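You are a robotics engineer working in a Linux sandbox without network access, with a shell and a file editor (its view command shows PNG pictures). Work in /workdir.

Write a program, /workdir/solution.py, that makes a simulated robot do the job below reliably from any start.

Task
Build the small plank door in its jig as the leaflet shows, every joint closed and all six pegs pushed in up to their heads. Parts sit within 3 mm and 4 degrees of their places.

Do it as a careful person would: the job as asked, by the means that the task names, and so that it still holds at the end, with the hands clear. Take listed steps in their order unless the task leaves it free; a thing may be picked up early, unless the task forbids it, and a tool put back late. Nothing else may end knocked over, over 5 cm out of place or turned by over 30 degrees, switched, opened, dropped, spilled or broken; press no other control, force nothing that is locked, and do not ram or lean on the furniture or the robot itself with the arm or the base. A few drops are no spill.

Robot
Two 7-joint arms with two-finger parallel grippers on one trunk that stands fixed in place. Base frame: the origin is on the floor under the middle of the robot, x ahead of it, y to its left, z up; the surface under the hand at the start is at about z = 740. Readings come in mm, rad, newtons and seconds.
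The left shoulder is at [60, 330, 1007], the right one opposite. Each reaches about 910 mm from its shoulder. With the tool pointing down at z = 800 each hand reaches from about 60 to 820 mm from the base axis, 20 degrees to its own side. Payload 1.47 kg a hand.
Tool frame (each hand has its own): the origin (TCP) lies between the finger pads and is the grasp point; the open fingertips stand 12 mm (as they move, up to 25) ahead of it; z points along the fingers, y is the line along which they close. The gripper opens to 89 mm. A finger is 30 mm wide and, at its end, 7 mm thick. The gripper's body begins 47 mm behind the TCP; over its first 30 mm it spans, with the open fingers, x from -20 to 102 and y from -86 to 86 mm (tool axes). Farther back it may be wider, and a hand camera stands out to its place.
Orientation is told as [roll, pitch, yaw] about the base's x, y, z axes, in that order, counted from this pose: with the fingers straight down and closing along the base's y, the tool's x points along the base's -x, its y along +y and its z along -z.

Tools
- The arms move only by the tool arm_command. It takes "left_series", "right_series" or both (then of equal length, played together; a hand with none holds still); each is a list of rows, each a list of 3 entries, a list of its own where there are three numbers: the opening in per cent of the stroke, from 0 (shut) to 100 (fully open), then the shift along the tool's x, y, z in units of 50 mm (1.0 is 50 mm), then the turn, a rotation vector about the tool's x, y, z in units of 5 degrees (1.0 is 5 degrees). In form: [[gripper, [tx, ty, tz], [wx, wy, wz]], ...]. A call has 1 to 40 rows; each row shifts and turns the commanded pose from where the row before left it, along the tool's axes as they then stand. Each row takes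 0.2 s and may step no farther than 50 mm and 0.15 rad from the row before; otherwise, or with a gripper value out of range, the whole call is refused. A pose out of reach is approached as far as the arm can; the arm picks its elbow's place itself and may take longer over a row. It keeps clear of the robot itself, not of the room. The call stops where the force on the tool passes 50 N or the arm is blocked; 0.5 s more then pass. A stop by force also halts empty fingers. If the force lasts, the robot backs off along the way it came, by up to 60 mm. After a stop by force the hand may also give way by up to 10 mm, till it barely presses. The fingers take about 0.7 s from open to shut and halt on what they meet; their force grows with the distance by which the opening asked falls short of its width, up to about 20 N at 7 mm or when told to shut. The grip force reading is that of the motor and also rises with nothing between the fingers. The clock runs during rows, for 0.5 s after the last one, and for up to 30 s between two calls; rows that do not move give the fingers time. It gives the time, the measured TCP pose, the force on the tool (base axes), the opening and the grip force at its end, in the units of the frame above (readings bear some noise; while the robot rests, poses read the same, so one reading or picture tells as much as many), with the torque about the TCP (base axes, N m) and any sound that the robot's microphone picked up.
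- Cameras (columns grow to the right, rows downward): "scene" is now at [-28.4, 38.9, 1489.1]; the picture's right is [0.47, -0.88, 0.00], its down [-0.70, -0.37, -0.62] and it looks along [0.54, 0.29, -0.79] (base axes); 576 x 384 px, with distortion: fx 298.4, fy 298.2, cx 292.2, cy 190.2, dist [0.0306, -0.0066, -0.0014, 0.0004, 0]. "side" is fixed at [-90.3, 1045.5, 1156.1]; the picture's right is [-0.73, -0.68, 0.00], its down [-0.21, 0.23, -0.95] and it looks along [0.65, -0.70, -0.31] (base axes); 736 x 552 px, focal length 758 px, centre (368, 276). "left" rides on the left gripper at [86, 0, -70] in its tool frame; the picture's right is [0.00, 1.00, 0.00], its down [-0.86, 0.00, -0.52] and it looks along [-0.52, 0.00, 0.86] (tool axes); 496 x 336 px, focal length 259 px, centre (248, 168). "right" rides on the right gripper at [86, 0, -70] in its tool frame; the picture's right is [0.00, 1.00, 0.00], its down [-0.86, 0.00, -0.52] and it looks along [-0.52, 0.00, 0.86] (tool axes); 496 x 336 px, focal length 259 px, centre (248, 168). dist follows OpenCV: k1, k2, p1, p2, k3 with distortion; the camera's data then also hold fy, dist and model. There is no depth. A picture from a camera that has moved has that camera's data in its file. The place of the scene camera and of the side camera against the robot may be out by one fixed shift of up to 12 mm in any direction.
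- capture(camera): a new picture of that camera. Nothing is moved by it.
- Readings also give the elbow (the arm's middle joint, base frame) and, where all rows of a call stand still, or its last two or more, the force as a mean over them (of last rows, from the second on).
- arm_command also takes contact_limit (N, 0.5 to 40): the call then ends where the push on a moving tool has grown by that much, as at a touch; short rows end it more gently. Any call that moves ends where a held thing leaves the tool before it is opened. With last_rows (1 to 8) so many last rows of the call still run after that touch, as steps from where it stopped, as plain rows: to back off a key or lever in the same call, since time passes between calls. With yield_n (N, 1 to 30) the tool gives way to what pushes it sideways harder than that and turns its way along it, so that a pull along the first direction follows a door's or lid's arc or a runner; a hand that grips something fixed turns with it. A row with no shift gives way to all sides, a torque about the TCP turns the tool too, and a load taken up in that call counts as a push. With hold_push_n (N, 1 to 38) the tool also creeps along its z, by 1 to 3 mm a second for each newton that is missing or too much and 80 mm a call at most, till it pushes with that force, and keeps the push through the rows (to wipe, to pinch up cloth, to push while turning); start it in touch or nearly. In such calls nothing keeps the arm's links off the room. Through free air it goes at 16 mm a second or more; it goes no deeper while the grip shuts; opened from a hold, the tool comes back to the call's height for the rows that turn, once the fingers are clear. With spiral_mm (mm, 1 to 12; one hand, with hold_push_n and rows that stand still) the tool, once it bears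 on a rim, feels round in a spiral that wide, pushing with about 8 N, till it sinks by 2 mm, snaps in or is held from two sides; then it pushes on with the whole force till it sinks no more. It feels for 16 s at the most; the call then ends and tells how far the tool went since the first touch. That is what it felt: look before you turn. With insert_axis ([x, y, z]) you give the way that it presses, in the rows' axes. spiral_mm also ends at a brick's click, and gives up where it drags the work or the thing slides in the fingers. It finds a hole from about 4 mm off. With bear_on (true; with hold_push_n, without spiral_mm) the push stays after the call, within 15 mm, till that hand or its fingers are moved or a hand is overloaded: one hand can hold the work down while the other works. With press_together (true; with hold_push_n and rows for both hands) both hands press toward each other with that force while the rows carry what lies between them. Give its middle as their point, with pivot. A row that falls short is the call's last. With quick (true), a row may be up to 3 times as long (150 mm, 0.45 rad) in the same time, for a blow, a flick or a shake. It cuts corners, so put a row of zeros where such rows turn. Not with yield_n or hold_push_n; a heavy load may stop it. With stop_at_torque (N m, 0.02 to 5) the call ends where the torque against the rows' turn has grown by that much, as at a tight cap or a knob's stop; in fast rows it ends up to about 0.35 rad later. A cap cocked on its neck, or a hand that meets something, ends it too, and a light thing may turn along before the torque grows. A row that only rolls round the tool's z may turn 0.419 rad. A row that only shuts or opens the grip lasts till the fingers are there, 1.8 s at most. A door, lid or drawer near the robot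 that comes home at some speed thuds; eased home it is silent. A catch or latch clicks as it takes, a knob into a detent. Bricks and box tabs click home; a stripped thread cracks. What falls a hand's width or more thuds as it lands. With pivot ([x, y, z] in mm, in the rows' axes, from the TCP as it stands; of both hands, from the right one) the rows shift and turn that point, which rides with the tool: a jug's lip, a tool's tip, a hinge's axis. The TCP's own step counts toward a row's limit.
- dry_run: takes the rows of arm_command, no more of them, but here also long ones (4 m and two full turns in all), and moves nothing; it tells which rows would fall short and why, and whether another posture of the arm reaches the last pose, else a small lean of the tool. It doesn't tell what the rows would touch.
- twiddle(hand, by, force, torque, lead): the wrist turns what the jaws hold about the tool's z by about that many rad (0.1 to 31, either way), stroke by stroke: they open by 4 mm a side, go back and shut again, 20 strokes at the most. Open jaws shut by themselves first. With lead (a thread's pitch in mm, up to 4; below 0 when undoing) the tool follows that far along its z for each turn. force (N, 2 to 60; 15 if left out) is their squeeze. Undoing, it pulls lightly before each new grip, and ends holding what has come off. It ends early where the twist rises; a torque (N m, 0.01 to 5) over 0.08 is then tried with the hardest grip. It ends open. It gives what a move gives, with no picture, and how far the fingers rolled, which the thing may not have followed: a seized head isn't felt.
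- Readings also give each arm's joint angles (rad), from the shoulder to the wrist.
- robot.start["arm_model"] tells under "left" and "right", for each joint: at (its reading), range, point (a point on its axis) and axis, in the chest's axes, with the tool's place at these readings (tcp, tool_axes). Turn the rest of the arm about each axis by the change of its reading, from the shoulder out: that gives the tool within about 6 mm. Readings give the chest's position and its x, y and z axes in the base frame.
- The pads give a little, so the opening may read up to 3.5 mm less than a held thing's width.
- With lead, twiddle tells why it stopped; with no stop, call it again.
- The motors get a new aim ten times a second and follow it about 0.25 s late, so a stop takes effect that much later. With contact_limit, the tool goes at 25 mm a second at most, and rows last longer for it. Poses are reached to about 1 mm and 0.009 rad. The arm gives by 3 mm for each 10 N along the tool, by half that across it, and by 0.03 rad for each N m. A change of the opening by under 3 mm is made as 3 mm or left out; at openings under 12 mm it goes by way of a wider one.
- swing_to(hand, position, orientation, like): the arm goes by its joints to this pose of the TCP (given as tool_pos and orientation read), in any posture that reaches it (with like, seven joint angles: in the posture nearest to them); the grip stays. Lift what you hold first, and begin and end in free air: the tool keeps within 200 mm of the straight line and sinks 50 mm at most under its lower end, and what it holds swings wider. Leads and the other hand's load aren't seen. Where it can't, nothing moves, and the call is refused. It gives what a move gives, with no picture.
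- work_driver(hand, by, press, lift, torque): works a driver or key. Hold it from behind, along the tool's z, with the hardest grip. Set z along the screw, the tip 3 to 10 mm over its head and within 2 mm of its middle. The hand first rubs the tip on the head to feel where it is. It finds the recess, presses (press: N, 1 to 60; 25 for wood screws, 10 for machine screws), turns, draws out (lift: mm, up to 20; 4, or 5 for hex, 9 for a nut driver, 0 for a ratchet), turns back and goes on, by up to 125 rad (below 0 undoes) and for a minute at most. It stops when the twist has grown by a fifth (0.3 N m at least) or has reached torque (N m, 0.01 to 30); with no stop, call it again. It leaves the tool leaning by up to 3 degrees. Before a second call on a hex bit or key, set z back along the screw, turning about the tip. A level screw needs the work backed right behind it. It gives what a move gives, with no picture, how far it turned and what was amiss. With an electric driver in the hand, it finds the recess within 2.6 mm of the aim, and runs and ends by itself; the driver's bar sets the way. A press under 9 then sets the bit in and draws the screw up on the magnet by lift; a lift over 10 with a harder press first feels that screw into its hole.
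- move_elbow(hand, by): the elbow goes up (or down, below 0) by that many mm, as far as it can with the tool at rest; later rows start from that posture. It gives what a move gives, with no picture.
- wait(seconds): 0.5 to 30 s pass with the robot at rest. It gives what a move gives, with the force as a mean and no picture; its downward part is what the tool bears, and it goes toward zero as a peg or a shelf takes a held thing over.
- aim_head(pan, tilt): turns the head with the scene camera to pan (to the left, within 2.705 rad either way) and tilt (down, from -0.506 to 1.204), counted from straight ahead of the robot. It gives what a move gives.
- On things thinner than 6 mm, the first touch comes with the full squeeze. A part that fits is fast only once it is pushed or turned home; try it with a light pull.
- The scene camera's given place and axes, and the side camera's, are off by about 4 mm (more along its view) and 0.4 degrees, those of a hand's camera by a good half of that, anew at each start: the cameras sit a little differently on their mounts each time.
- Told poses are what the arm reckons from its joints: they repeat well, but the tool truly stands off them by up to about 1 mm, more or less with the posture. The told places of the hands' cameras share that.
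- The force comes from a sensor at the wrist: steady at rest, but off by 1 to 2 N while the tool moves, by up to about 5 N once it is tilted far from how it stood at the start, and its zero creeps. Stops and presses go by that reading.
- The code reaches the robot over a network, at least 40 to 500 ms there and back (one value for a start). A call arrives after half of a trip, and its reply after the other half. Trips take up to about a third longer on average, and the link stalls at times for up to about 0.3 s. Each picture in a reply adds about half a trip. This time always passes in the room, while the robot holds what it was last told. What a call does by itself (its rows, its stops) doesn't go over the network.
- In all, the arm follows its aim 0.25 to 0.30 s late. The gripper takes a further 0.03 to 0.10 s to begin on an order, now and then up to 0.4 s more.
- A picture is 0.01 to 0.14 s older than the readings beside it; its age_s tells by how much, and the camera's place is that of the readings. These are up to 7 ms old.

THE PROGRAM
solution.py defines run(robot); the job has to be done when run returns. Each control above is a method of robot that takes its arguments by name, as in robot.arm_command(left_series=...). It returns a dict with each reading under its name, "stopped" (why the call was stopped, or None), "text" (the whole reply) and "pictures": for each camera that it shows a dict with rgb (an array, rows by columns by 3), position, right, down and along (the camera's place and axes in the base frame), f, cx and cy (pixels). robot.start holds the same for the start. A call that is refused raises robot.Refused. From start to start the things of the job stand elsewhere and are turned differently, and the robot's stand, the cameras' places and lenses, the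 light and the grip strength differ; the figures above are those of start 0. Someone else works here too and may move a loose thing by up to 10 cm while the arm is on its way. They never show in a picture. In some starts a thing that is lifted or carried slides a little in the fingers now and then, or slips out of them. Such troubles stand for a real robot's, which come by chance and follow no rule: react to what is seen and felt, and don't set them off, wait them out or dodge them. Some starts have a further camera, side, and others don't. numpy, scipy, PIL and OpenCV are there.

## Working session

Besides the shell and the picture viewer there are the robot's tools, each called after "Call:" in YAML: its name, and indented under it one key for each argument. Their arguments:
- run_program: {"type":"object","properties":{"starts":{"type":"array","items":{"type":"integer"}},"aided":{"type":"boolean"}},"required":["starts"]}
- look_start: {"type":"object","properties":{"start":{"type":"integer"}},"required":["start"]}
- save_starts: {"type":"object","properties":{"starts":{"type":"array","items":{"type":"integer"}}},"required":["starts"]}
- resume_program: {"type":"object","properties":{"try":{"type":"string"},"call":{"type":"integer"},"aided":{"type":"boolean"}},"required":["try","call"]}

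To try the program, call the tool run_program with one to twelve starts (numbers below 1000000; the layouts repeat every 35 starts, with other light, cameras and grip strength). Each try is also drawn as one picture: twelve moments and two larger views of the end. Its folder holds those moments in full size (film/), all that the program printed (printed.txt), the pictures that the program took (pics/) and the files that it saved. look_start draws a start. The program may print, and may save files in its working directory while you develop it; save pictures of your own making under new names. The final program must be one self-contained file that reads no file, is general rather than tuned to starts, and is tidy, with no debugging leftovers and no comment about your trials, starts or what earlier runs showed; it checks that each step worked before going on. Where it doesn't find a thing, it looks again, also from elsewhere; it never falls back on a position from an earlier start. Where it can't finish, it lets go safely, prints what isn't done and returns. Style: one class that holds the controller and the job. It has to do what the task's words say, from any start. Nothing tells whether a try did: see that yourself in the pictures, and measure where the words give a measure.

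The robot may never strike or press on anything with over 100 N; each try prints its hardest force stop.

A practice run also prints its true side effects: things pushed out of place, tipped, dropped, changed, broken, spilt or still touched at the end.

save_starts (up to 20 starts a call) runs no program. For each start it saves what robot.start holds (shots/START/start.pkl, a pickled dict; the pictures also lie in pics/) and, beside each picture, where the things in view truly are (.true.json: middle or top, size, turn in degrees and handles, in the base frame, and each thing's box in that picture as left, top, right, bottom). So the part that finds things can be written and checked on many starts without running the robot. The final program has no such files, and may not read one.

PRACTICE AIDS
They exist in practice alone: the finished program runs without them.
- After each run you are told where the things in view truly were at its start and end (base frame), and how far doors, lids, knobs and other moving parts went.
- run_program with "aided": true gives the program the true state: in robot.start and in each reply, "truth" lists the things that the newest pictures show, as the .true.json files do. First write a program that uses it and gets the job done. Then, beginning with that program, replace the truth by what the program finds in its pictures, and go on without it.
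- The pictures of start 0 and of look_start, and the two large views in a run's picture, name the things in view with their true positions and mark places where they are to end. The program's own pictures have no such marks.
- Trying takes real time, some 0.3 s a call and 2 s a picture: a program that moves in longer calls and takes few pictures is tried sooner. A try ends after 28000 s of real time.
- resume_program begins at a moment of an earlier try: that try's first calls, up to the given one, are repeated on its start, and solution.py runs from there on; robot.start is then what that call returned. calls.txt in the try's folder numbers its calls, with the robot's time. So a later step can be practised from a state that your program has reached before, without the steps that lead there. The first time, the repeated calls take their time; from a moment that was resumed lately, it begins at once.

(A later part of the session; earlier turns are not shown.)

Call:
run_program:
  starts: [130,131,132,133,134,135,136,137,138,139,140,141]

```text
start 130: the program ran to its end; ended at 1690 s after 799 calls; force stops 0; side effects: none; picture: runs/024_start130/film.png
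truly, at the start (base frame, mm): 
truly, at the end (base frame, mm): door stile middle [521.0, 240.0, 790.0], turned -90.0 degrees; door stile middle [522.0, 240.0, 950.0], turned -90.0 degrees; end rail middle [522.0, 75.0, 870.0], turned 90.0 degrees; middle rail middle [522.0, 241.0, 870.0], turned 90.0 degrees; end rail middle [522.0, 405.0, 870.0], turned -90.0 degrees; door board middle [522.0, 155.0, 836.0], turned -90.0 degrees; door board middle [522.0, 326.0, 836.0], turned 90.0 degrees; door board middle [522.0, 156.0, 902.0], turned -90.0 degrees; door board middle [522.0, 326.0, 902.0], turned 90.0 degrees; oak peg middle [518.0, 406.0, 786.0], turned -90.0 degrees; oak peg middle [519.0, 405.0, 952.0], turned -90.0 degrees; oak peg middle [519.0, 76.0, 952.0], turned -90.0 degrees; oak peg middle [518.0, 240.0, 786.0], turned -90.0 degrees; oak peg middle [518.0, 76.0, 786.0], turned -90.0 degrees; oak peg middle [519.0, 240.0, 952.0], turned -90.0 degrees; dead bolt middle [322.0, -548.0, 747.0], turned -90.0 degrees

start 131: the program ran to its end; ended at 1675 s after 767 calls; force stops 0; side effects: none; picture: runs/024_start131/film.png
truly, at the start (base frame, mm): door stile middle [428.0, 247.0, 760.0], turned -87.0 degrees; door stile middle [313.0, 270.0, 760.0], turned -99.0 degrees; end rail middle [646.0, 350.0, 751.0], turned 8.0 degrees; middle rail middle [592.0, 765.0, 751.0], turned 180.0 degrees; end rail middle [514.0, 771.0, 751.0], turned 160.0 degrees; door board middle [462.0, -80.0, 781.0], turned -90.0 degrees; door board middle [502.0, -80.0, 781.0], turned -90.0 degrees; door board middle [542.0, -80.0, 781.0], turned -90.0 degrees; door board middle [582.0, -80.0, 781.0], turned -90.0 degrees; oak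 peg middle [370.0, 579.0, 767.0], turned -90.0 degrees; oak peg middle [370.0, 541.0, 767.0], turned -90.0 degrees; oak peg middle [370.0, 503.0, 767.0], turned -90.0 degrees; oak peg middle [370.0, -41.0, 767.0], turned -90.0 degrees; oak peg middle [370.0, -79.0, 767.0], turned -90.0 degrees; oak peg middle [370.0, -117.0, 767.0], turned -90.0 degrees; brass lever middle [470.0, -249.0, 759.0], turned -90.0 degrees
truly, at the end (base frame, mm): door stile middle [521.0, 240.0, 790.0], turned 90.0 degrees; door stile middle [522.0, 240.0, 950.0], turned 90.0 degrees; end rail middle [522.0, 75.0, 870.0], turned 90.0 degrees; middle rail middle [522.0, 240.0, 870.0], turned 90.0 degrees; end rail middle [522.0, 405.0, 870.0], turned -90.0 degrees; door board middle [522.0, 324.0, 836.0], turned -90.0 degrees; door board middle [522.0, 155.0, 836.0], turned 90.0 degrees; door board middle [522.0, 155.0, 902.0], turned 90.0 degrees; door board middle [522.0, 324.0, 902.0], turned -90.0 degrees; oak peg middle [518.0, 405.0, 786.0], turned -90.0 degrees; oak peg middle [519.0, 405.0, 952.0], turned -90.0 degrees; oak peg middle [519.0, 74.0, 952.0], turned -90.0 degrees; oak peg middle [519.0, 239.0, 952.0], turned -90.0 degrees; oak peg middle [518.0, 74.0, 786.0], turned -90.0 degrees; oak peg middle [518.0, 240.0, 786.0], turned -90.0 degrees; dead bolt middle [322.0, -548.0, 747.0], turned -90.0 degrees

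start 132: the program ran to its end; ended at 1627 s after 767 calls; force stops 0; side effects: none; picture: runs/024_start132/film.png
truly, at the start (base frame, mm): door stile middle [381.0, 478.0, 760.0], turned 89.0 degrees; door stile middle [514.0, 255.0, 760.0], turned -86.0 degrees; end rail middle [722.0, 590.0, 760.0], turned 70.0 degrees; middle rail middle [536.0, 742.0, 751.0], turned -125.0 degrees; end rail middle [731.0, 361.0, 751.0], turned -173.0 degrees; door board middle [562.0, -30.0, 781.0], turned -90.0 degrees; door board middle [602.0, -30.0, 781.0], turned -90.0 degrees; door board middle [642.0, -30.0, 781.0], turned -90.0 degrees; door board middle [682.0, -30.0, 781.0], turned -90.0 degrees; oak peg middle [470.0, 629.0, 767.0], turned -90.0 degrees; oak peg middle [470.0, 591.0, 767.0], turned -90.0 degrees; oak peg middle [470.0, 553.0, 767.0], turned -90.0 degrees; oak peg middle [470.0, 9.0, 767.0], turned -90.0 degrees; oak peg middle [470.0, -29.0, 767.0], turned -90.0 degrees; oak peg middle [470.0, -67.0, 767.0], turned -90.0 degrees; brass lever middle [570.0, -200.0, 759.0], turned -90.0 degrees
truly, at the end (base frame, mm): door stile middle [622.0, 290.0, 790.0], turned -90.0 degrees; door stile middle [622.0, 290.0, 950.0], turned -90.0 degrees; end rail middle [622.0, 455.0, 870.0], turned -90.0 degrees; middle rail middle [622.0, 290.0, 870.0], turned -90.0 degrees; end rail middle [622.0, 125.0, 870.0], turned 90.0 degrees; door board middle [622.0, 205.0, 836.0], turned -90.0 degrees; door board middle [622.0, 375.0, 836.0], turned -90.0 degrees; door board middle [622.0, 206.0, 902.0], turned -90.0 degrees; door board middle [622.0, 375.0, 902.0], turned 90.0 degrees; oak peg middle [618.0, 454.0, 786.0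], turned -90.0 degrees; oak peg middle [618.0, 290.0, 787.0], turned -90.0 degrees; oak peg middle [618.0, 124.0, 786.0], turned -90.0 degrees; oak peg middle [619.0, 290.0, 952.0], turned -90.0 degrees; oak peg middle [618.0, 455.0, 952.0], turned -91.0 degrees; oak peg middle [619.0, 125.0, 952.0], turned -90.0 degrees; dead bolt middle [422.0, -498.0, 747.0], turned -90.0 degrees

start 133: the program ran to its end; ended at 1661 s after 743 calls; force stops 0; side effects: none; picture: runs/024_start133/film.png
truly, at the start (base frame, mm): 
truly, at the end (base frame, mm): door stile middle [571.0, 341.0, 790.0], turned -90.0 degrees; door stile middle [572.0, 341.0, 950.0], turned -90.0 degrees; end rail middle [572.0, 175.0, 870.0], turned 90.0 degrees; middle rail middle [572.0, 341.0, 870.0], turned -90.0 degrees; end rail middle [572.0, 506.0, 870.0], turned -90.0 degrees; door board middle [572.0, 255.0, 836.0], turned -90.0 degrees; door board middle [571.0, 426.0, 836.0], turned -90.0 degrees; door board middle [572.0, 256.0, 902.0], turned -90.0 degrees; door board middle [572.0, 426.0, 902.0], turned 90.0 degrees; oak peg middle [568.0, 505.0, 786.0], turned -90.0 degrees; oak peg middle [568.0, 505.0, 952.0], turned -90.0 degrees; oak peg middle [569.0, 341.0, 952.0], turned -90.0 degrees; oak peg middle [568.0, 340.0, 786.0], turned -90.0 degrees; oak peg middle [568.0, 175.0, 786.0], turned -90.0 degrees; oak peg middle [569.0, 176.0, 952.0], turned -90.0 degrees; dead bolt middle [372.0, -448.0, 747.0], turned -90.0 degrees

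start 134: the program ran to its end; ended at 1694 s after 777 calls; force stops 0; side effects: none; picture: runs/024_start134/film.png
truly, at the start (base frame, mm): door stile middle [478.0, 315.0, 760.0], turned 88.0 degrees; door stile middle [407.0, 260.0, 760.0], turned -90.0 degrees; end rail middle [694.0, 719.0, 751.0], turned 108.0 degrees; middle rail middle [426.0, 716.0, 751.0], turned 92.0 degrees; end rail middle [347.0, 495.0, 751.0], turned -180.0 degrees; door board middle [512.0, -30.0, 781.0], turned -90.0 degrees; door board middle [552.0, -30.0, 781.0], turned -90.0 degrees; door board middle [592.0, -30.0, 781.0], turned -90.0 degrees; door board middle [632.0, -30.0, 781.0], turned -90.0 degrees; oak peg middle [420.0, 629.0, 767.0], turned -90.0 degrees; oak peg middle [420.0, 591.0, 767.0], turned -90.0 degrees; oak peg middle [420.0, 553.0, 767.0], turned -90.0 degrees; oak peg middle [420.0, 9.0, 767.0], turned -90.0 degrees; oak peg middle [420.0, -29.0, 767.0], turned -90.0 degrees; oak peg middle [420.0, -67.0, 767.0], turned -90.0 degrees; brass lever middle [520.0, -199.0, 759.0], turned -90.0 degrees
truly, at the end (base frame, mm): door stile middle [571.0, 290.0, 790.0], turned -90.0 degrees; door stile middle [572.0, 290.0, 950.0], turned -90.0 degrees; end rail middle [572.0, 125.0, 870.0], turned 90.0 degrees; middle rail middle [572.0, 290.0, 870.0], turned 90.0 degrees; end rail middle [572.0, 455.0, 870.0], turned -90.0 degrees; door board middle [572.0, 375.0, 836.0], turned -90.0 degrees; door board middle [572.0, 205.0, 836.0], turned -90.0 degrees; door board middle [572.0, 204.0, 902.0], turned 90.0 degrees; door board middle [572.0, 375.0, 902.0], turned 90.0 degrees; oak peg middle [568.0, 456.0, 786.0], turned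 -90.0 degrees; oak peg middle [568.0, 290.0, 786.0], turned -90.0 degrees; oak peg middle [569.0, 455.0, 952.0], turned -90.0 degrees; oak peg middle [568.0, 125.0, 786.0], turned -90.0 degrees; oak peg middle [569.0, 125.0, 952.0], turned -90.0 degrees; oak peg middle [569.0, 290.0, 952.0], turned -90.0 degrees; dead bolt middle [372.0, -498.0, 747.0], turned -90.0 degrees

start 135: the program ran to its end; ended at 1522 s after 728 calls; force stops 0; side effects: none; picture: runs/024_start135/film.png
truly, at the start (base frame, mm): door stile middle [421.0, 355.0, 760.0], turned 91.0 degrees; door stile middle [335.0, 300.0, 760.0], turned -92.0 degrees; end rail middle [691.0, 456.0, 751.0], turned 165.0 degrees; middle rail middle [341.0, 673.0, 751.0], turned -39.0 degrees; end rail middle [690.0, 419.0, 773.0], turned 177.0 degrees; door board middle [512.0, 20.0, 781.0], turned -90.0 degrees; door board middle [552.0, 20.0, 781.0], turned -90.0 degrees; door board middle [592.0, 20.0, 781.0], turned -90.0 degrees; door board middle [632.0, 20.0, 781.0], turned -90.0 degrees; oak peg middle [420.0, 679.0, 767.0], turned -90.0 degrees; oak peg middle [420.0, 641.0, 767.0], turned -90.0 degrees; oak peg middle [420.0, 603.0, 767.0], turned -90.0 degrees; oak peg middle [420.0, 59.0, 767.0], turned -90.0 degrees; oak peg middle [420.0, 21.0, 767.0], turned -90.0 degrees; oak peg middle [420.0, -17.0, 767.0], turned -90.0 degrees; brass lever middle [520.0, -149.0, 759.0], turned -90.0 degrees
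truly, at the end (base frame, mm): door stile middle [571.0, 340.0, 790.0], turned 90.0 degrees; door stile middle [572.0, 340.0, 950.0], turned 90.0 degrees; end rail middle [572.0, 175.0, 870.0], turned 90.0 degrees; middle rail middle [572.0, 340.0, 870.0], turned -90.0 degrees; end rail middle [572.0, 505.0, 870.0], turned -90.0 degrees; door board middle [572.0, 254.0, 836.0], turned -90.0 degrees; door board middle [572.0, 424.0, 836.0], turned 90.0 degrees; door board middle [572.0, 256.0, 902.0], turned 90.0 degrees; door board middle [572.0, 426.0, 902.0], turned -90.0 degrees; oak peg middle [568.0, 505.0, 786.0], turned -90.0 degrees; oak peg middle [568.0, 339.0, 786.0], turned -90.0 degrees; oak peg middle [568.0, 506.0, 952.0], turned -90.0 degrees; oak peg middle [568.0, 175.0, 786.0], turned -90.0 degrees; oak peg middle [569.0, 175.0, 953.0], turned -90.0 degrees; oak peg middle [569.0, 341.0, 953.0], turned -90.0 degrees; dead bolt middle [372.0, -448.0, 747.0], turned -90.0 degrees

start 136: the program ran to its end; ended at 1730 s after 809 calls; force stops 0; side effects: none; picture: runs/024_start136/film.png
truly, at the start (base frame, mm): door stile middle [625.0, 227.0, 760.0], turned -92.0 degrees; door stile middle [313.0, 270.0, 760.0], turned -88.0 degrees; end rail middle [466.0, 88.0, 769.0], turned 82.0 degrees; middle rail middle [453.0, 433.0, 768.0], turned -27.0 degrees; end rail middle [557.0, 668.0, 751.0], turned -78.0 degrees; door board middle [462.0, -80.0, 781.0], turned -90.0 degrees; door board middle [502.0, -80.0, 781.0], turned -90.0 degrees; door board middle [542.0, -80.0, 781.0], turned -90.0 degrees; door board middle [582.0, -80.0, 781.0], turned -90.0 degrees; oak peg middle [370.0, 579.0, 767.0], turned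 -90.0 degrees; oak peg middle [370.0, 541.0, 767.0], turned -90.0 degrees; oak peg middle [370.0, 503.0, 767.0], turned -90.0 degrees; oak peg middle [370.0, -41.0, 767.0], turned -90.0 degrees; oak peg middle [370.0, -79.0, 767.0], turned -90.0 degrees; oak peg middle [370.0, -117.0, 767.0], turned -90.0 degrees; brass lever middle [470.0, -250.0, 759.0], turned -90.0 degrees
truly, at the end (base frame, mm): door stile middle [522.0, 240.0, 790.0], turned 90.0 degrees; door stile middle [522.0, 241.0, 950.0], turned -90.0 degrees; end rail middle [522.0, 75.0, 870.0], turned 90.0 degrees; middle rail middle [522.0, 240.0, 870.0], turned -90.0 degrees; end rail middle [522.0, 405.0, 870.0], turned -90.0 degrees; door board middle [522.0, 326.0, 836.0], turned -90.0 degrees; door board middle [522.0, 155.0, 836.0], turned 90.0 degrees; door board middle [522.0, 326.0, 902.0], turned -90.0 degrees; door board middle [522.0, 155.0, 902.0], turned -90.0 degrees; oak peg middle [519.0, 75.0, 952.0], turned -90.0 degrees; oak peg middle [519.0, 241.0, 952.0], turned -90.0 degrees; oak peg middle [517.0, 405.0, 953.0], turned -91.0 degrees; oak peg middle [518.0, 406.0, 786.0], turned -90.0 degrees; oak peg middle [518.0, 241.0, 786.0], turned -90.0 degrees; oak peg middle [518.0, 76.0, 786.0], turned -90.0 degrees; dead bolt middle [322.0, -548.0, 747.0], turned -90.0 degrees

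start 137: the program ran to its end; ended at 1825 s after 793 calls; force stops 0; side effects: none; picture: runs/024_start137/film.png
truly, at the start (base frame, mm): door stile middle [511.0, 235.0, 760.0], turned -91.0 degrees; door stile middle [404.0, 266.0, 760.0], turned -86.0 degrees; end rail middle [742.0, 406.0, 751.0], turned -146.0 degrees; middle rail middle [402.0, 639.0, 751.0], turned 154.0 degrees; end rail middle [532.0, 726.0, 751.0], turned 136.0 degrees; door board middle [562.0, -80.0, 781.0], turned -90.0 degrees; door board middle [602.0, -80.0, 781.0], turned -90.0 degrees; door board middle [642.0, -80.0, 781.0], turned -90.0 degrees; door board middle [682.0, -80.0, 781.0], turned -90.0 degrees; oak peg middle [470.0, 579.0, 767.0], turned -90.0 degrees; oak peg middle [470.0, 541.0, 767.0], turned -90.0 degrees; oak peg middle [470.0, 503.0, 767.0], turned -90.0 degrees; oak peg middle [470.0, -41.0, 767.0], turned -90.0 degrees; oak peg middle [470.0, -79.0, 767.0], turned -90.0 degrees; oak peg middle [470.0, -117.0, 767.0], turned -90.0 degrees; brass lever middle [570.0, -250.0, 759.0], turned -90.0 degrees
truly, at the end (base frame, mm): door stile middle [622.0, 240.0, 790.0], turned -90.0 degrees; door stile middle [622.0, 240.0, 950.0], turned -90.0 degrees; end rail middle [622.0, 75.0, 870.0], turned 89.0 degrees; middle rail middle [622.0, 240.0, 870.0], turned 90.0 degrees; end rail middle [622.0, 405.0, 870.0], turned -90.0 degrees; door board middle [622.0, 325.0, 836.0], turned 90.0 degrees; door board middle [622.0, 155.0, 836.0], turned 90.0 degrees; door board middle [622.0, 155.0, 902.0], turned -90.0 degrees; door board middle [622.0, 326.0, 902.0], turned -90.0 degrees; oak peg middle [618.0, 74.0, 952.0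], turned -90.0 degrees; oak peg middle [618.0, 75.0, 786.0], turned -90.0 degrees; oak peg middle [618.0, 406.0, 786.0], turned -90.0 degrees; oak peg middle [618.0, 240.0, 786.0], turned -90.0 degrees; oak peg middle [619.0, 240.0, 953.0], turned -90.0 degrees; oak peg middle [619.0, 405.0, 952.0], turned -90.0 degrees; dead bolt middle [422.0, -548.0, 747.0], turned -90.0 degrees

start 138: the program ran to its end; ended at 1903 s after 876 calls; force stops 0; side effects: none; picture: runs/024_start138/film.png
truly, at the start (base frame, mm): door stile middle [447.0, 255.0, 760.0], turned 97.0 degrees; door stile middle [363.0, 270.0, 760.0], turned -88.0 degrees; end rail middle [605.0, 542.0, 789.0], turned 23.0 degrees; middle rail middle [630.0, 471.0, 782.0], turned -159.0 degrees; end rail middle [661.0, 208.0, 751.0], turned -175.0 degrees; door board middle [512.0, -30.0, 781.0], turned -90.0 degrees; door board middle [552.0, -30.0, 781.0], turned -90.0 degrees; door board middle [592.0, -30.0, 781.0], turned -90.0 degrees; door board middle [632.0, -30.0, 781.0], turned -90.0 degrees; oak peg middle [420.0, 629.0, 767.0], turned -90.0 degrees; oak peg middle [420.0, 591.0, 767.0], turned -90.0 degrees; oak peg middle [420.0, 553.0, 767.0], turned -90.0 degrees; oak peg middle [420.0, 9.0, 767.0], turned -90.0 degrees; oak peg middle [420.0, -29.0, 767.0], turned -90.0 degrees; oak peg middle [420.0, -67.0, 767.0], turned -90.0 degrees; brass lever middle [520.0, -199.0, 759.0], turned -90.0 degrees
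truly, at the end (base frame, mm): door stile middle [571.0, 291.0, 790.0], turned 90.0 degrees; door stile middle [572.0, 290.0, 950.0], turned 90.0 degrees; end rail middle [572.0, 455.0, 870.0], turned -90.0 degrees; middle rail middle [572.0, 291.0, 870.0], turned 90.0 degrees; end rail middle [572.0, 126.0, 870.0], turned 90.0 degrees; door board middle [572.0, 206.0, 836.0], turned 90.0 degrees; door board middle [572.0, 376.0, 836.0], turned 90.0 degrees; door board middle [572.0, 376.0, 902.0], turned -90.0 degrees; door board middle [572.0, 206.0, 902.0], turned -90.0 degrees; oak peg middle [568.0, 456.0, 786.0], turned -90.0 degrees; oak peg middle [568.0, 455.0, 952.0], turned -90.0 degrees; oak peg middle [568.0, 291.0, 786.0], turned -90.0 degrees; oak peg middle [568.0, 126.0, 786.0], turned -90.0 degrees; oak peg middle [569.0, 290.0, 952.0], turned -90.0 degrees; oak peg middle [569.0, 126.0, 952.0], turned -90.0 degrees; dead bolt middle [372.0, -498.0, 747.0], turned -90.0 degrees

start 139: the program ran to its end; ended at 1686 s after 754 calls; force stops 0; side effects: none; picture: runs/024_start139/film.png
truly, at the start (base frame, mm): 
truly, at the end (base frame, mm): door stile middle [622.0, 340.0, 790.0], turned -90.0 degrees; door stile middle [622.0, 340.0, 950.0], turned -90.0 degrees; end rail middle [622.0, 505.0, 870.0], turned -90.0 degrees; middle rail middle [622.0, 340.0, 870.0], turned -90.0 degrees; end rail middle [622.0, 175.0, 870.0], turned 90.0 degrees; door board middle [622.0, 254.0, 836.0], turned 90.0 degrees; door board middle [622.0, 425.0, 836.0], turned 90.0 degrees; door board middle [622.0, 425.0, 902.0], turned 90.0 degrees; door board middle [622.0, 255.0, 902.0], turned -90.0 degrees; oak peg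 middle [619.0, 175.0, 953.0], turned -90.0 degrees; oak peg middle [619.0, 339.0, 952.0], turned -89.0 degrees; oak peg middle [619.0, 505.0, 952.0], turned -90.0 degrees; oak peg middle [618.0, 175.0, 786.0], turned -90.0 degrees; oak peg middle [618.0, 505.0, 786.0], turned -90.0 degrees; oak peg middle [618.0, 340.0, 786.0], turned -90.0 degrees; dead bolt middle [422.0, -448.0, 747.0], turned -90.0 degrees

start 140: the program ran to its end; ended at 2024 s after 832 calls; force stops 0; side effects: none; picture: runs/024_start140/film.png
truly, at the start (base frame, mm): 
truly, at the end (base frame, mm): door stile middle [522.0, 340.0, 790.0], turned -90.0 degrees; door stile middle [522.0, 340.0, 950.0], turned -90.0 degrees; end rail middle [522.0, 175.0, 870.0], turned 90.0 degrees; middle rail middle [522.0, 340.0, 870.0], turned -90.0 degrees; end rail middle [522.0, 505.0, 870.0], turned -90.0 degrees; door board middle [522.0, 425.0, 836.0], turned -90.0 degrees; door board middle [522.0, 255.0, 836.0], turned 90.0 degrees; door board middle [522.0, 256.0, 902.0], turned -90.0 degrees; door board middle [522.0, 425.0, 902.0], turned -90.0 degrees; oak peg middle [518.0, 505.0, 786.0], turned -90.0 degrees; oak peg middle [519.0, 175.0, 952.0], turned -90.0 degrees; oak peg middle [519.0, 505.0, 952.0], turned -90.0 degrees; oak peg middle [518.0, 174.0, 786.0], turned -90.0 degrees; oak peg middle [518.0, 340.0, 786.0], turned -90.0 degrees; oak peg middle [519.0, 340.0, 953.0], turned -90.0 degrees; dead bolt middle [322.0, -448.0, 747.0], turned -90.0 degrees

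start 141: the program ran to its end; ended at 1597 s after 721 calls; force stops 0; side effects: none; picture: runs/024_start141/film.png
truly, at the start (base frame, mm): door stile middle [540.0, 323.0, 760.0], turned 82.0 degrees; door stile middle [447.0, 302.0, 760.0], turned -88.0 degrees; end rail middle [374.0, 473.0, 751.0], turned -6.0 degrees; middle rail middle [543.0, 742.0, 751.0], turned -78.0 degrees; end rail middle [738.0, 315.0, 751.0], turned -156.0 degrees; door board middle [562.0, -30.0, 781.0], turned -90.0 degrees; door board middle [602.0, -30.0, 781.0], turned -90.0 degrees; door board middle [642.0, -30.0, 781.0], turned -90.0 degrees; door board middle [682.0, -30.0, 781.0], turned -90.0 degrees; oak peg middle [470.0, 629.0, 767.0], turned -90.0 degrees; oak peg middle [470.0, 591.0, 767.0], turned -90.0 degrees; oak peg middle [470.0, 553.0, 767.0], turned -90.0 degrees; oak peg middle [470.0, 9.0, 767.0], turned -90.0 degrees; oak peg middle [470.0, -29.0, 767.0], turned -90.0 degrees; oak peg middle [470.0, -67.0, 767.0], turned -90.0 degrees; brass lever middle [570.0, -199.0, 759.0], turned -90.0 degrees
truly, at the end (base frame, mm): door stile middle [621.0, 290.0, 790.0], turned -90.0 degrees; door stile middle [622.0, 291.0, 950.0], turned 90.0 degrees; end rail middle [622.0, 455.0, 870.0], turned -90.0 degrees; middle rail middle [622.0, 290.0, 870.0], turned -90.0 degrees; end rail middle [622.0, 126.0, 870.0], turned 90.0 degrees; door board middle [622.0, 205.0, 836.0], turned -90.0 degrees; door board middle [622.0, 375.0, 836.0], turned -90.0 degrees; door board middle [622.0, 375.0, 902.0], turned -90.0 degrees; door board middle [622.0, 206.0, 902.0], turned -90.0 degrees; oak peg middle [618.0, 456.0, 786.0],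 turned -91.0 degrees; oak peg middle [618.0, 290.0, 786.0], turned -90.0 degrees; oak peg middle [618.0, 126.0, 787.0], turned -90.0 degrees; oak peg middle [619.0, 456.0, 953.0], turned -90.0 degrees; oak peg middle [619.0, 125.0, 952.0], turned -90.0 degrees; oak peg middle [619.0, 290.0, 952.0], turned -90.0 degrees; dead bolt middle [422.0, -498.0, 747.0], turned -90.0 degrees
```

```bash
cd /workdir; cp solution.py dev/final_024.py; wc -c runs/024_*/printed.txt; cat runs/024_start140/printed.txt | head; head -5 runs/024_start140/calls.txt | cut -c1-250; sed -n 300,312p runs/024_start140/calls.txt | cut -c1-250; ls runs/024_start140; ls runs/024_start140/pics | wc -l; ls runs/024_start140/pics | head -4; cat runs/024_start140/pics/$(ls runs/024_start140/pics | grep json | tail -1)
```

```text
0 runs/024_start130/printed.txt
0 runs/024_start131/printed.txt
0 runs/024_start132/printed.txt
0 runs/024_start133/printed.txt
0 runs/024_start134/printed.txt
0 runs/024_start135/printed.txt
0 runs/024_start136/printed.txt
0 runs/024_start137/printed.txt
0 runs/024_start138/printed.txt
0 runs/024_start139/printed.txt
0 runs/024_start140/printed.txt
0 runs/024_start141/printed.txt
0 total
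1 2.1 s dry_run
2 7.8 s arm_command
3 8.3 s dry_run
4 16.8 s arm_command
5 20.9 s arm_command
300 751.2 s arm_command
301 751.5 s capture
302 753.0 s arm_command
303 756.5 s arm_command
304 759.8 s arm_command
305 760.2 s capture
306 761.7 s arm_command
307 765.2 s arm_command
308 773.7 s arm_command
309 776.0 s arm_command
310 777.7 s arm_command
311 786.2 s arm_command
312 787.7 s arm_command
calls.txt
film
film.png
pics
printed.txt
solution.py
398
000_left.json
000_left.png
000_right.json
000_right.png
{"position": [413.6, 434.6, 1132.4], "right": [-0.6292, 0.7746, -0.0642], "down": [0.5145, 0.477, 0.7125], "along": [0.5826, 0.4152, -0.6987], "f": 259.0, "cx": 248.0, "cy": 168.0, "age_s": 0.024}
```

View /workdir/runs/024_start140/film.png

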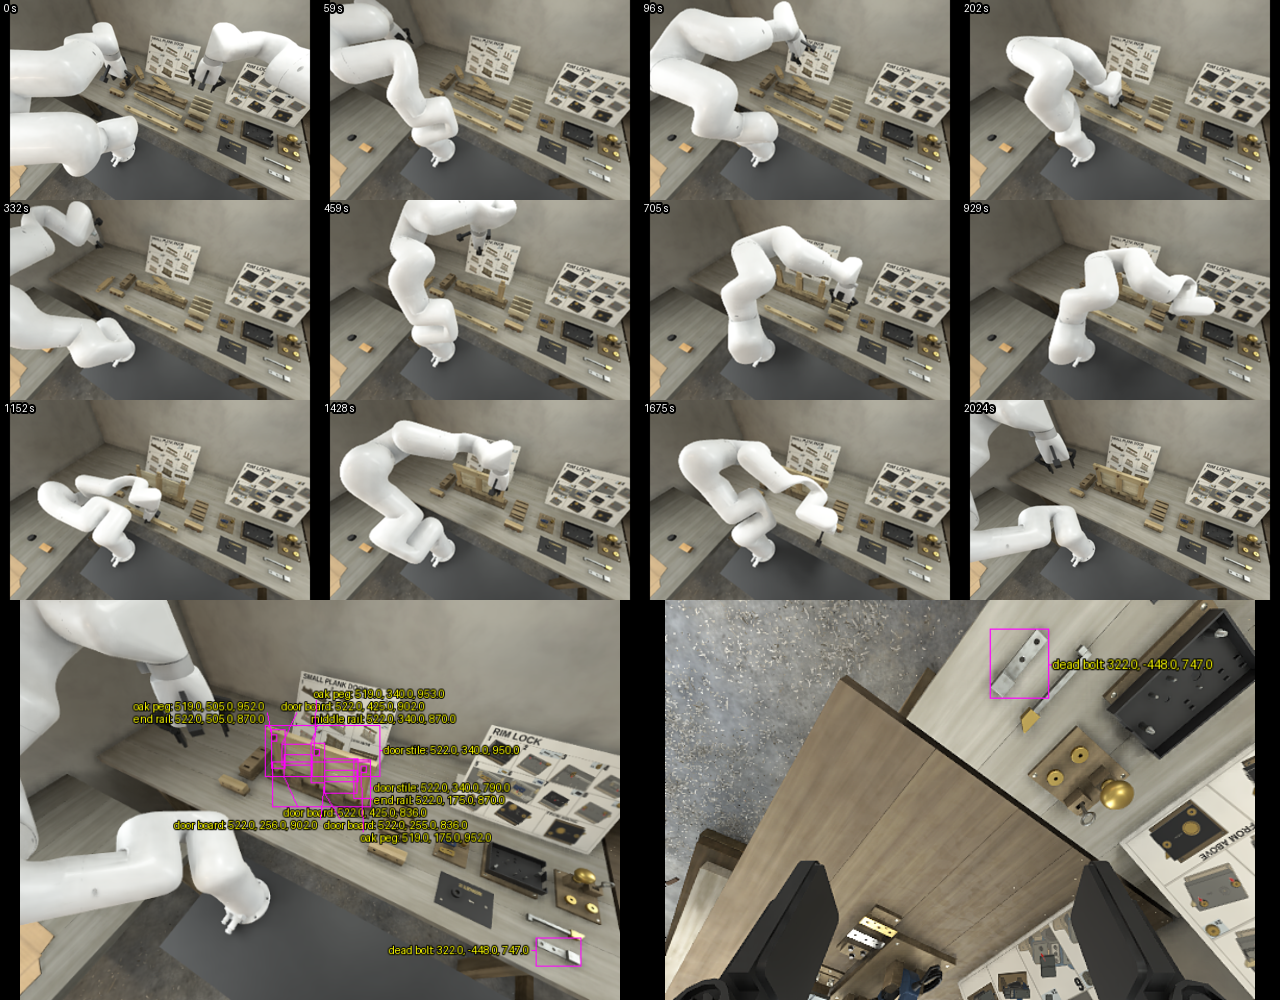

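View /workdir/runs/024_start136/film.png

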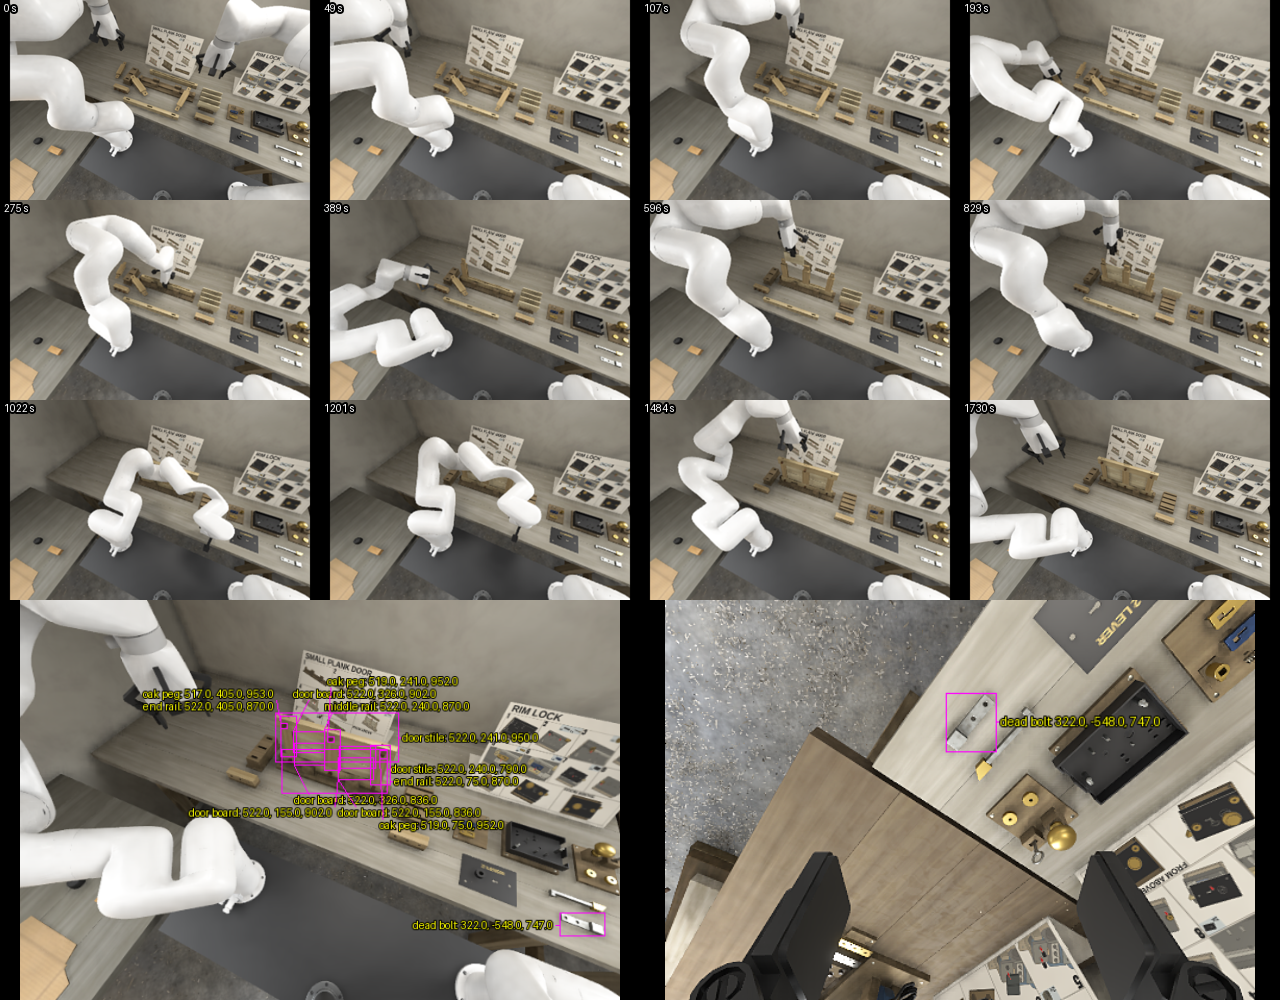

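```bash
cd /workdir; for f in runs/01[5-9]_*/log.txt runs/02[0-2]_*/log.txt; do if grep -q "slipped out" $f; then echo "== $f"; grep -v "   text\|view\|   move\|  track\|groove\|swing\|probe\|inspect\|home level\|pressed" $f | grep -B1 -A3 "slipped out" | cut -c1-150; fi; done | head -190
```

```text
== runs/015_start12/log.txt
  483 PLAN end rail at [472. 564. 754.] -> [572. 405. 870.] cost 0.7 ease 1.00 w 40/54 pick [-70.  -2.  81.] home [  0. -20.   0.] short 0 grip [-17. 
  501 SETBACK the end rail slipped out
  517   find end rail 0.82 0.82 [482.47 446.79 782.11]
  526 PLAN end rail at [482. 447. 782.] -> [572. 405. 870.] cost 0.8 ease 1.00 w 22/36 pick [  17.   44. -161.] home [ 30.   0. -90.] short 0 grip [  
  591 PLAN board at [512. -80. 781.] -> [572. 325. 836.] cost -0.6 ease 1.00 w 8/22 pick [-10.  -0.  90.] home [-10.   0.  89.] short 20 grip [  0. -1
== runs/015_start26/log.txt
  981 PLAN peg at [370. 503. 766.] -> [520.  76. 952.] cost 6.0 ease 0.23 w 12/26 pick [-0.  0.  0.] home [ 0. -0.  0.] short 0 grip [-28.  -0.   9.] 
 1010 SETBACK the peg slipped out
 1034   find peg 0.77 0.77 [434.05 108.18 744.18]
 1050 PLAN peg at [370. -41. 766.] -> [520.  76. 786.] cost 1.5 ease 1.00 w 12/26 pick [  0. -20.   0.] home [  0. -20.   0.] short 0 grip [-37.   0. 
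 1123 PLAN peg at [370. -79. 766.] -> [519. 241. 786.] cost 1.9 ease 0.45 w 12/26 pick [  0. -20.   0.] home [  0. -20.   0.] short 0 grip [-36.   0. 
== runs/017_start21/log.txt
 1819 PLAN board at [734. -98. 743.] -> [561. -81. 813.] cost -7.4 ease 0.75 w 66/80 pick [ 0.  0. 90.] home [ -0. -90. 180.] short 0 grip [-19.  -0. 
 1836 SETBACK the board slipped out
 1875   find board 0.76 0.76 [ 733.79 -100.41  743.07]
 1892 PLAN none board [ 733.63 -100.42  742.72]
 1910 SETBACK no part can be taken
== runs/017_start9/log.txt
  398 PLAN stile at [521. 128. 760.] -> [622. 290. 790.] cost -1.5 ease 1.00 w 22/36 pick [ 0. -0. 90.] home [-0. -0. 90.] short 0 grip [ 0.  0. 21.] 
  413 SETBACK the stile slipped out
  437   find stile 0.79 0.79 [517.72 125.84 760.04]
  449   FAILTRACK middle rail 212 [0.35 0.3 ] [521.68 357.56 782.96] [-1.11  1.   -1.92 -0.28 -0.24 -6.93]
  449 PLAN stile at [518. 126. 761.] -> [622. 290. 790.] cost -1.7 ease 1.00 w 22/36 pick [-0. -0. 93.] home [ 0.  0. 90.] short 0 grip [ 0.  0. 12.] 
== runs/018_start10/log.txt
  783 PLAN board at [642. -80. 781.] -> [622. 325. 902.] cost -1.6 ease 0.70 w 8/22 pick [-10.   0. -90.] home [10.  0. 90.] short 0 grip [-0. -1. 24.
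  797 SETBACK the board slipped out
  817   find board 0.78 0.78 [532.28 -20.01 760.  ]
  825 PLAN none board [532.22 -19.88 759.5 ]
  926 PLAN board at [682. -80. 781.] -> [622. 325. 902.] cost -1.3 ease 0.52 w 8/22 pick [-20.   0.  90.] home [-20.  -0.  90.] short 0 grip [-0.  5. 
--
 2033 PLAN stile at [403. 225. 760.] -> [622. 240. 950.] cost -1.6 ease 1.00 w 22/36 pick [-10.   1.  85.] home [-10.  -0.  90.] short 0 grip [ 0.  4.
 2045 SETBACK the stile slipped out
 2063   find stile 0.76 0.76 [405.67 224.7  760.69]
 2069 PLAN stile at [405. 225. 760.] -> [622. 240. 950.] cost -1.6 ease 1.00 w 22/36 pick [ 10.  -1. -95.] home [-10.  -0.  90.] short 0 grip [ 0.  4.
 2081 SETBACK the stile slipped out
 2099   find stile 0.77 0.77 [400.81 225.89 760.83]
 2105 PLAN stile at [401. 226. 761.] -> [622. 240. 950.] cost -1.6 ease 1.00 w 22/36 pick [-10.   1.  83.] home [-10.  -0.  90.] short 0 grip [ 0.  4.
 2156 PLAN peg at [434. 678. 745.] -> [619. 240. 787.] cost 4.0 ease 0.70 w 12/26 pick [-13.  -7. -60.] home [ -0. -20.  -0.] short 4 grip [-31.   0. 
== runs/018_start18/log.txt
  547 PLAN end rail at [431. 831. 751.] -> [572. 455. 870.] cost -0.0 ease 0.45 w 40/54 pick [ 5. -9. 30.] home [ -0. -80. 180.] short 0 grip [-17.   
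  571 SETBACK the end rail slipped out
  586   find end rail 0.76 0.76 [622.   694.84 760.32]
  592 PLAN end rail at [622. 695. 760.] -> [572. 455. 870.] cost -0.2 ease 0.59 w 22/36 pick [ 0.  0. 33.] home [-90.   0.  90.] short 0 grip [  0.  1
  635 PLAN end rail at [363. 597. 751.] -> [572. 125. 870.] cost 0.3 ease 0.46 w 40/47 pick [  0.  -0. -97.] home [ -0. -90. 180.] short 0 grip [-14. 
== runs/018_start42/log.txt
  804 PLAN end rail at [483. 731. 750.] -> [623. 405. 869.] cost -0.2 ease 0.56 w 40/54 pick [ 5. -8. 30.] home [   0.  -80. -180.] short 0 grip [-17.
  819 SETBACK the end rail slipped out
  838   find end rail 0.77 0.77 [537.86 679.74 751.46]
  848 PLAN end rail at [538. 680. 752.] -> [623. 405. 869.] cost 0.1 ease 0.37 w 40/54 pick [ 0. -0. 93.] home [   0.  -90. -180.] short 0 grip [-14. 
 1022 SETBACK the end rail doesn't enter its place
== runs/018_start46/log.txt
  978 PLAN board at [562. -80. 779.] -> [622. 326. 835.] cost -0.4 ease 1.00 w 8/22 pick [-10.  -0.  90.] home [-10.   0.  90.] short 24 grip [-0.  4.
  999 SETBACK the board slipped out
 1041   find board 0.78 0.78 [564.7  -80.22 779.35]
 1062 PLAN board at [565. -80. 779.] -> [622. 156. 835.] cost -0.4 ease 1.00 w 8/22 pick [-10.   6.  91.] home [ 10.   0. -90.] short 24 grip [-1. -5.
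 1162 PLAN board at [602. -80. 779.] -> [622. 326. 835.] cost -0.4 ease 1.00 w 8/22 pick [-10.  -0.  90.] home [-10.   0.  90.] short 24 grip [ 0.  4.
== runs/019_start22/log.txt
  631 PLAN end rail at [483. 730. 751.] -> [622. 405. 869.] cost -0.2 ease 0.56 w 40/54 pick [ 5. -9. 30.] home [   0.  -80. -180.] short 0 grip [-19.
  651 SETBACK the end rail slipped out
  669   find end rail 0.80 0.80 [489.07 704.13 750.48]
  681 PLAN end rail at [489. 704. 751.] -> [622. 405. 869.] cost -0.2 ease 0.55 w 40/54 pick [ 3. -9. 18.] home [   0.  -80. -180.] short 0 grip [-19.
  771 PLAN board at [562. -80. 781.] -> [622. 325. 835.] cost -0.4 ease 1.00 w 8/22 pick [-10.  -0.  90.] home [-10.   0.  90.] short 24 grip [-1.  4.
--
 1184 PLAN stile at [440. 187. 760.] -> [622. 240. 949.] cost -1.5 ease 1.00 w 22/36 pick [ 10.  -1. -96.] home [ 10.   0. -90.] short 0 grip [-0. -3.
 1196 SETBACK the stile slipped out
 1220   find stile 0.73 0.73 [432.97 185.23 760.02]
 1231 PLAN stile at [433. 185. 760.] -> [622. 240. 949.] cost -1.5 ease 1.00 w 22/36 pick [ 10.  -1. -95.] home [ 10.   0. -90.] short 0 grip [-0. -3.
 1240 SETBACK the stile slipped out
 1263   find stile 0.76 0.76 [441.59 186.03 759.94]
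 1270 PLAN stile at [442. 186. 759.] -> [622. 240. 949.] cost -1.5 ease 1.00 w 22/36 pick [ 10.  -1. -96.] home [ 10.   0. -90.] short 0 grip [-0. -3.
 1324 PLAN peg at [469. 503. 767.] -> [619. 405. 786.] cost 1.8 ease 0.53 w 12/26 pick [ -0. -20.  -0.] home [  0. -20.   0.] short 4 grip [-34.   0. 
== runs/020_start35/log.txt
  482 PLAN middle rail at [675. 634. 752.] -> [522. 340. 870.] cost 0.6 ease 0.86 w 50/64 pick [  31.  -26. -130.] home [  -0.   50. -180.] short 0 gr
  499 SETBACK the middle rail slipped out
  520   find middle rail 0.79 0.79 [677.84 632.57 750.76]
  543 PLAN middle rail at [678. 633. 751.] -> [522. 340. 870.] cost 0.5 ease 0.70 w 50/64 pick [  25.  -44. -150.] home [  0. -40.   0.] short 0 grip 
  647 PLAN end rail at [649. 402. 751.] -> [522. 175. 870.] cost 0.2 ease 0.41 w 40/47 pick [  -9.    3. -109.] home [   0.  -80. -180.] short 0 grip 
--
  831 PLAN end rail at [631. 329. 751.] -> [522. 505. 870.] cost -0.2 ease 0.75 w 40/54 pick [-20.   0. -90.] home [   0.  -70. -180.] short 0 grip [-
  856 SETBACK the end rail slipped out
  888   find end rail 0.79 0.79 [629.63 267.33 750.66]
  907 PLAN end rail at [630. 268. 752.] -> [522. 505. 870.] cost 0.2 ease 0.35 w 40/54 pick [10. -3. 72.] home [   0.  -80. -180.] short 0 grip [-17. 
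 1000 PLAN board at [462.  21. 782.] -> [522. 425. 836.] cost -0.3 ease 0.69 w 8/22 pick [-10.   0.  90.] home [ 10.   0. -90.] short 24 grip [ 1. -3.
== runs/020_start37/log.txt
 1769 PLAN peg at [420. -42. 768.] -> [570. 404. 788.] cost 2.3 ease 0.31 w 12/26 pick [ -0. -20.  -0.] home [ -0. -20.  -0.] short 0 grip [-36.  -0. 
 1787 SETBACK the peg slipped out
 1829   find peg 0.59 0.59 [385.52 -35.1  743.82]
 1844 PLAN peg at [386. -35. 745.] -> [570. 404. 788.] cost 5.5 ease 0.56 w 12/26 pick [ -0. -15.  -0.] home [ -0. -20.  -0.] short 8 grip [-26.  -0. 
 1919 PLAN peg at [421. 579. 767.] -> [570. 404. 954.] cost 5.3 ease 0.54 w 12/26 pick [-0.  1.  0.] home [-0. -0. -0.] short 0 grip [-25.  -2.   6.] 
== runs/020_start51/log.txt
 1109 PLAN stile at [431. 239. 760.] -> [622. 239. 950.] cost -1.6 ease 1.00 w 22/36 pick [-10.  -0.  91.] home [ 10.  -0. -90.] short 0 grip [ 0. -4.
 1125 SETBACK the stile slipped out
 1150   find stile 0.74 0.74 [411.45 242.92 750.78]
 1163 PLAN stile at [412. 243. 751.] -> [622. 239. 950.] cost 4.3 ease 0.92 w 40/54 pick [-0. -0. 89.] home [ -0. -90. -90.] short 0 grip [-30. -66.  
 1238 PLAN peg at [ 470. -118.  767.] -> [619.  74. 787.] cost 1.7 ease 1.00 w 12/26 pick [ -0. -20.  -0.] home [ -0. -20.  -0.] short 0 grip [-36.   
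== runs/021_start45/log.txt
  538 PLAN board at [562. -80. 781.] -> [622. 155. 835.] cost -0.3 ease 0.70 w 8/22 pick [ 10.   0. -90.] home [-10.   0.  90.] short 24 grip [ 0.  4.
  559 SETBACK the board slipped out
  592   find board 0.86 0.86 [561.77 -81.7  780.64]
  613 PLAN board at [562. -82. 781.] -> [622. 325. 835.] cost -0.3 ease 0.70 w 8/22 pick [-10.  -0.  90.] home [ 10.   0. -90.] short 24 grip [ 0. -4.
  710 PLAN board at [602. -80. 780.] -> [622. 155. 835.] cost -0.3 ease 0.70 w 8/22 pick [-10.   0.  90.] home [ 10.  -0. -90.] short 24 grip [-0. -5.
--
  952 PLAN stile at [403. 225. 760.] -> [622. 240. 949.] cost -1.6 ease 1.00 w 22/36 pick [ 10.  -1. -94.] home [-10.   0.  90.] short 0 grip [ 0.  4.
  969 SETBACK the stile slipped out
  995   find stile 0.74 0.74 [373.84 228.77 751.07]
 1006 PLAN stile at [374. 229. 751.] -> [622. 240. 949.] cost 4.8 ease 0.67 w 40/54 pick [ 0. -0. 85.] home [ -0. -90. -90.] short 0 grip [-30. -67.  
 1029    REFUSED [-1.67  0.23  2.02  1.28 -0.22  1.95 -1.39] [ 0.13 -0.2   0.03  1.98 -2.47  0.26 -2.22] 'it found no way there; nothing moved'
== runs/021_start50/log.txt
  913 PLAN stile at [427. 240. 760.] -> [622. 240. 950.] cost -1.5 ease 0.70 w 22/36 pick [-10.  -0.  90.] home [ 10.  -0. -90.] short 0 grip [ 1. -4.
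  929 SETBACK the stile slipped out
  949   find stile 0.79 0.79 [428.77 240.07 760.23]
  956 PLAN stile at [429. 240. 760.] -> [622. 240. 950.] cost -1.5 ease 0.70 w 22/36 pick [ 10.  -0. -90.] home [-10.   0.  90.] short 0 grip [ 1.  5.
 1062 PLAN peg at [470. 503. 767.] -> [619. 240. 787.] cost 1.9 ease 0.41 w 12/26 pick [ -0. -20.  -0.] home [  0. -20.   0.] short 0 grip [-35.   1. 
== runs/021_start61/log.txt
  944 PLAN stile at [313. 270. 761.] -> [522. 240. 950.] cost -1.1 ease 0.37 w 22/36 pick [ 10.  -2. -99.] home [-10.  -0.  90.] short 0 grip [ 0.  4.
  958 SETBACK the stile slipped out
 1002   find stile 0.73 0.73 [265.36 277.04 751.13]
 1025 PLAN none stile [265.4  277.26 751.33]
 1036 PLAN stile at [265. 277. 751.] -> [522. 540. 809.] cost 11.7 ease 0.30 w 40/54 pick [20. -2. 83.] home [ -65.  -36. -145.] short 0 grip [34. 69.
== runs/021_start70/log.txt
  625 PLAN end rail at [631. 330. 750.] -> [521. 505. 869.] cost -0.2 ease 0.78 w 40/54 pick [-20.   0. -90.] home [ -0. -70. 180.] short 0 grip [-19.
  650 SETBACK the end rail slipped out
  673   find end rail 0.76 0.76 [628.18 352.46 750.64]
  683 PLAN end rail at [628. 352. 751.] -> [521. 505. 869.] cost 0.2 ease 0.36 w 40/54 pick [ -8.  -6. -56.] home [ -0. -80. 180.] short 0 grip [-17. 
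  757 PLAN middle rail at [331. 879. 751.] -> [521. 340. 869.] cost -0.1 ease 0.95 w 50/64 pick [ 60.  -0. -90.] home [  0.  30. 180.] short 0 grip [1
--
 1183 PLAN stile at [297. 298. 760.] -> [521. 340. 949.] cost -0.5 ease 0.19 w 22/36 pick [ 10.  -0. -90.] home [ 10.  -0. -90.] short 0 grip [ 1. -4.
 1211 SETBACK the stile slipped out
 1234   find stile 0.74 0.74 [425.22 320.54 760.06]
 1253 PLAN stile at [425. 320. 762.] -> [521. 340. 949.] cost -1.6 ease 1.00 w 22/36 pick [-9. -1. 91.] home [ 10.  -0. -90.] short 0 grip [ 1. -4. 12
 1269 SETBACK the stile slipped out
 1295   find stile 0.72 0.72 [401.49 320.67 750.46]
 1314 PLAN stile at [401. 321. 751.] -> [521. 340. 949.] cost 7.4 ease 0.04 w 40/54 pick [ -0.   0. -89.] home [ -0. -90.  90.] short 0 grip [-29. -99
 1341    REFUSED [ 0.11 -0.08 -0.3   1.28 -0.03  1.94  1.39] [-0.48 -0.21  0.54  1.92 -2.8   0.17  1.34] 'it found no way there; nothing moved'
== runs/022_start108/log.txt
 1125 PLAN board at [661. -79. 780.] -> [722. 325. 901.] cost 1.7 ease 0.56 w 8/22 pick [-30.  -0.  90.] home [-30.  -0.  90.] short 20 grip [  0. -32
 1139 SETBACK the board slipped out
 1170   find board 0.44 0.44 [714.16 344.25 877.33]
 1274   find board 0.77 0.77 [653.21 162.6  753.19]
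 1291   FAILTRACK board 133 [0.43 0.36] [653.73 162.99 750.72] [ 2.51 -0.36  0.35 -0.24 -5.2   1.08]
== runs/022_start124/log.txt
  509 PLAN board at [611. -80. 782.] -> [672. 325. 836.] cost -0.4 ease 1.00 w 8/22 pick [-10.  -0.  90.] home [-10.   0.  90.] short 24 grip [-0.  5.
  530 SETBACK the board slipped out
  564   find board 0.76 0.76 [556.23 171.88 743.25]
  584 PLAN board at [557. 172. 744.] -> [672. 155. 836.] cost 2.6 ease 0.70 w 66/80 pick [-0.  0. 92.] home [  1. -90. -89.] short 28 grip [-17.  -0. 
  667 PLAN board at [652. -80. 781.] -> [672. 325. 836.] cost -0.3 ease 0.60 w 8/22 pick [-10.  -0.  90.] home [ 10.  -0. -90.] short 24 grip [-0. -4.
== runs/022_start72/log.txt
  374 PLAN middle rail at [752. 523. 811.] -> [573. 240. 869.] cost -0.2 ease 1.00 w 22/36 pick [   1.  -25. -179.] home [ 80.   0. -90.] short 0 grip
  387 SETBACK the middle rail slipped out
  405   find middle rail 0.76 0.76 [754.7  524.34 811.8 ]
  421 PLAN middle rail at [755. 525. 812.] -> [573. 240. 869.] cost -0.2 ease 1.00 w 22/36 pick [  1. -27. 180.] home [-80.  -0.  90.] short 0 grip [-
  486 PLAN end rail at [705. 601. 751.] -> [573.  75. 869.] cost 0.5 ease 0.29 w 40/54 pick [  0. -20.   1.] home [   0.  -70. -180.] short 0 grip [-2
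```

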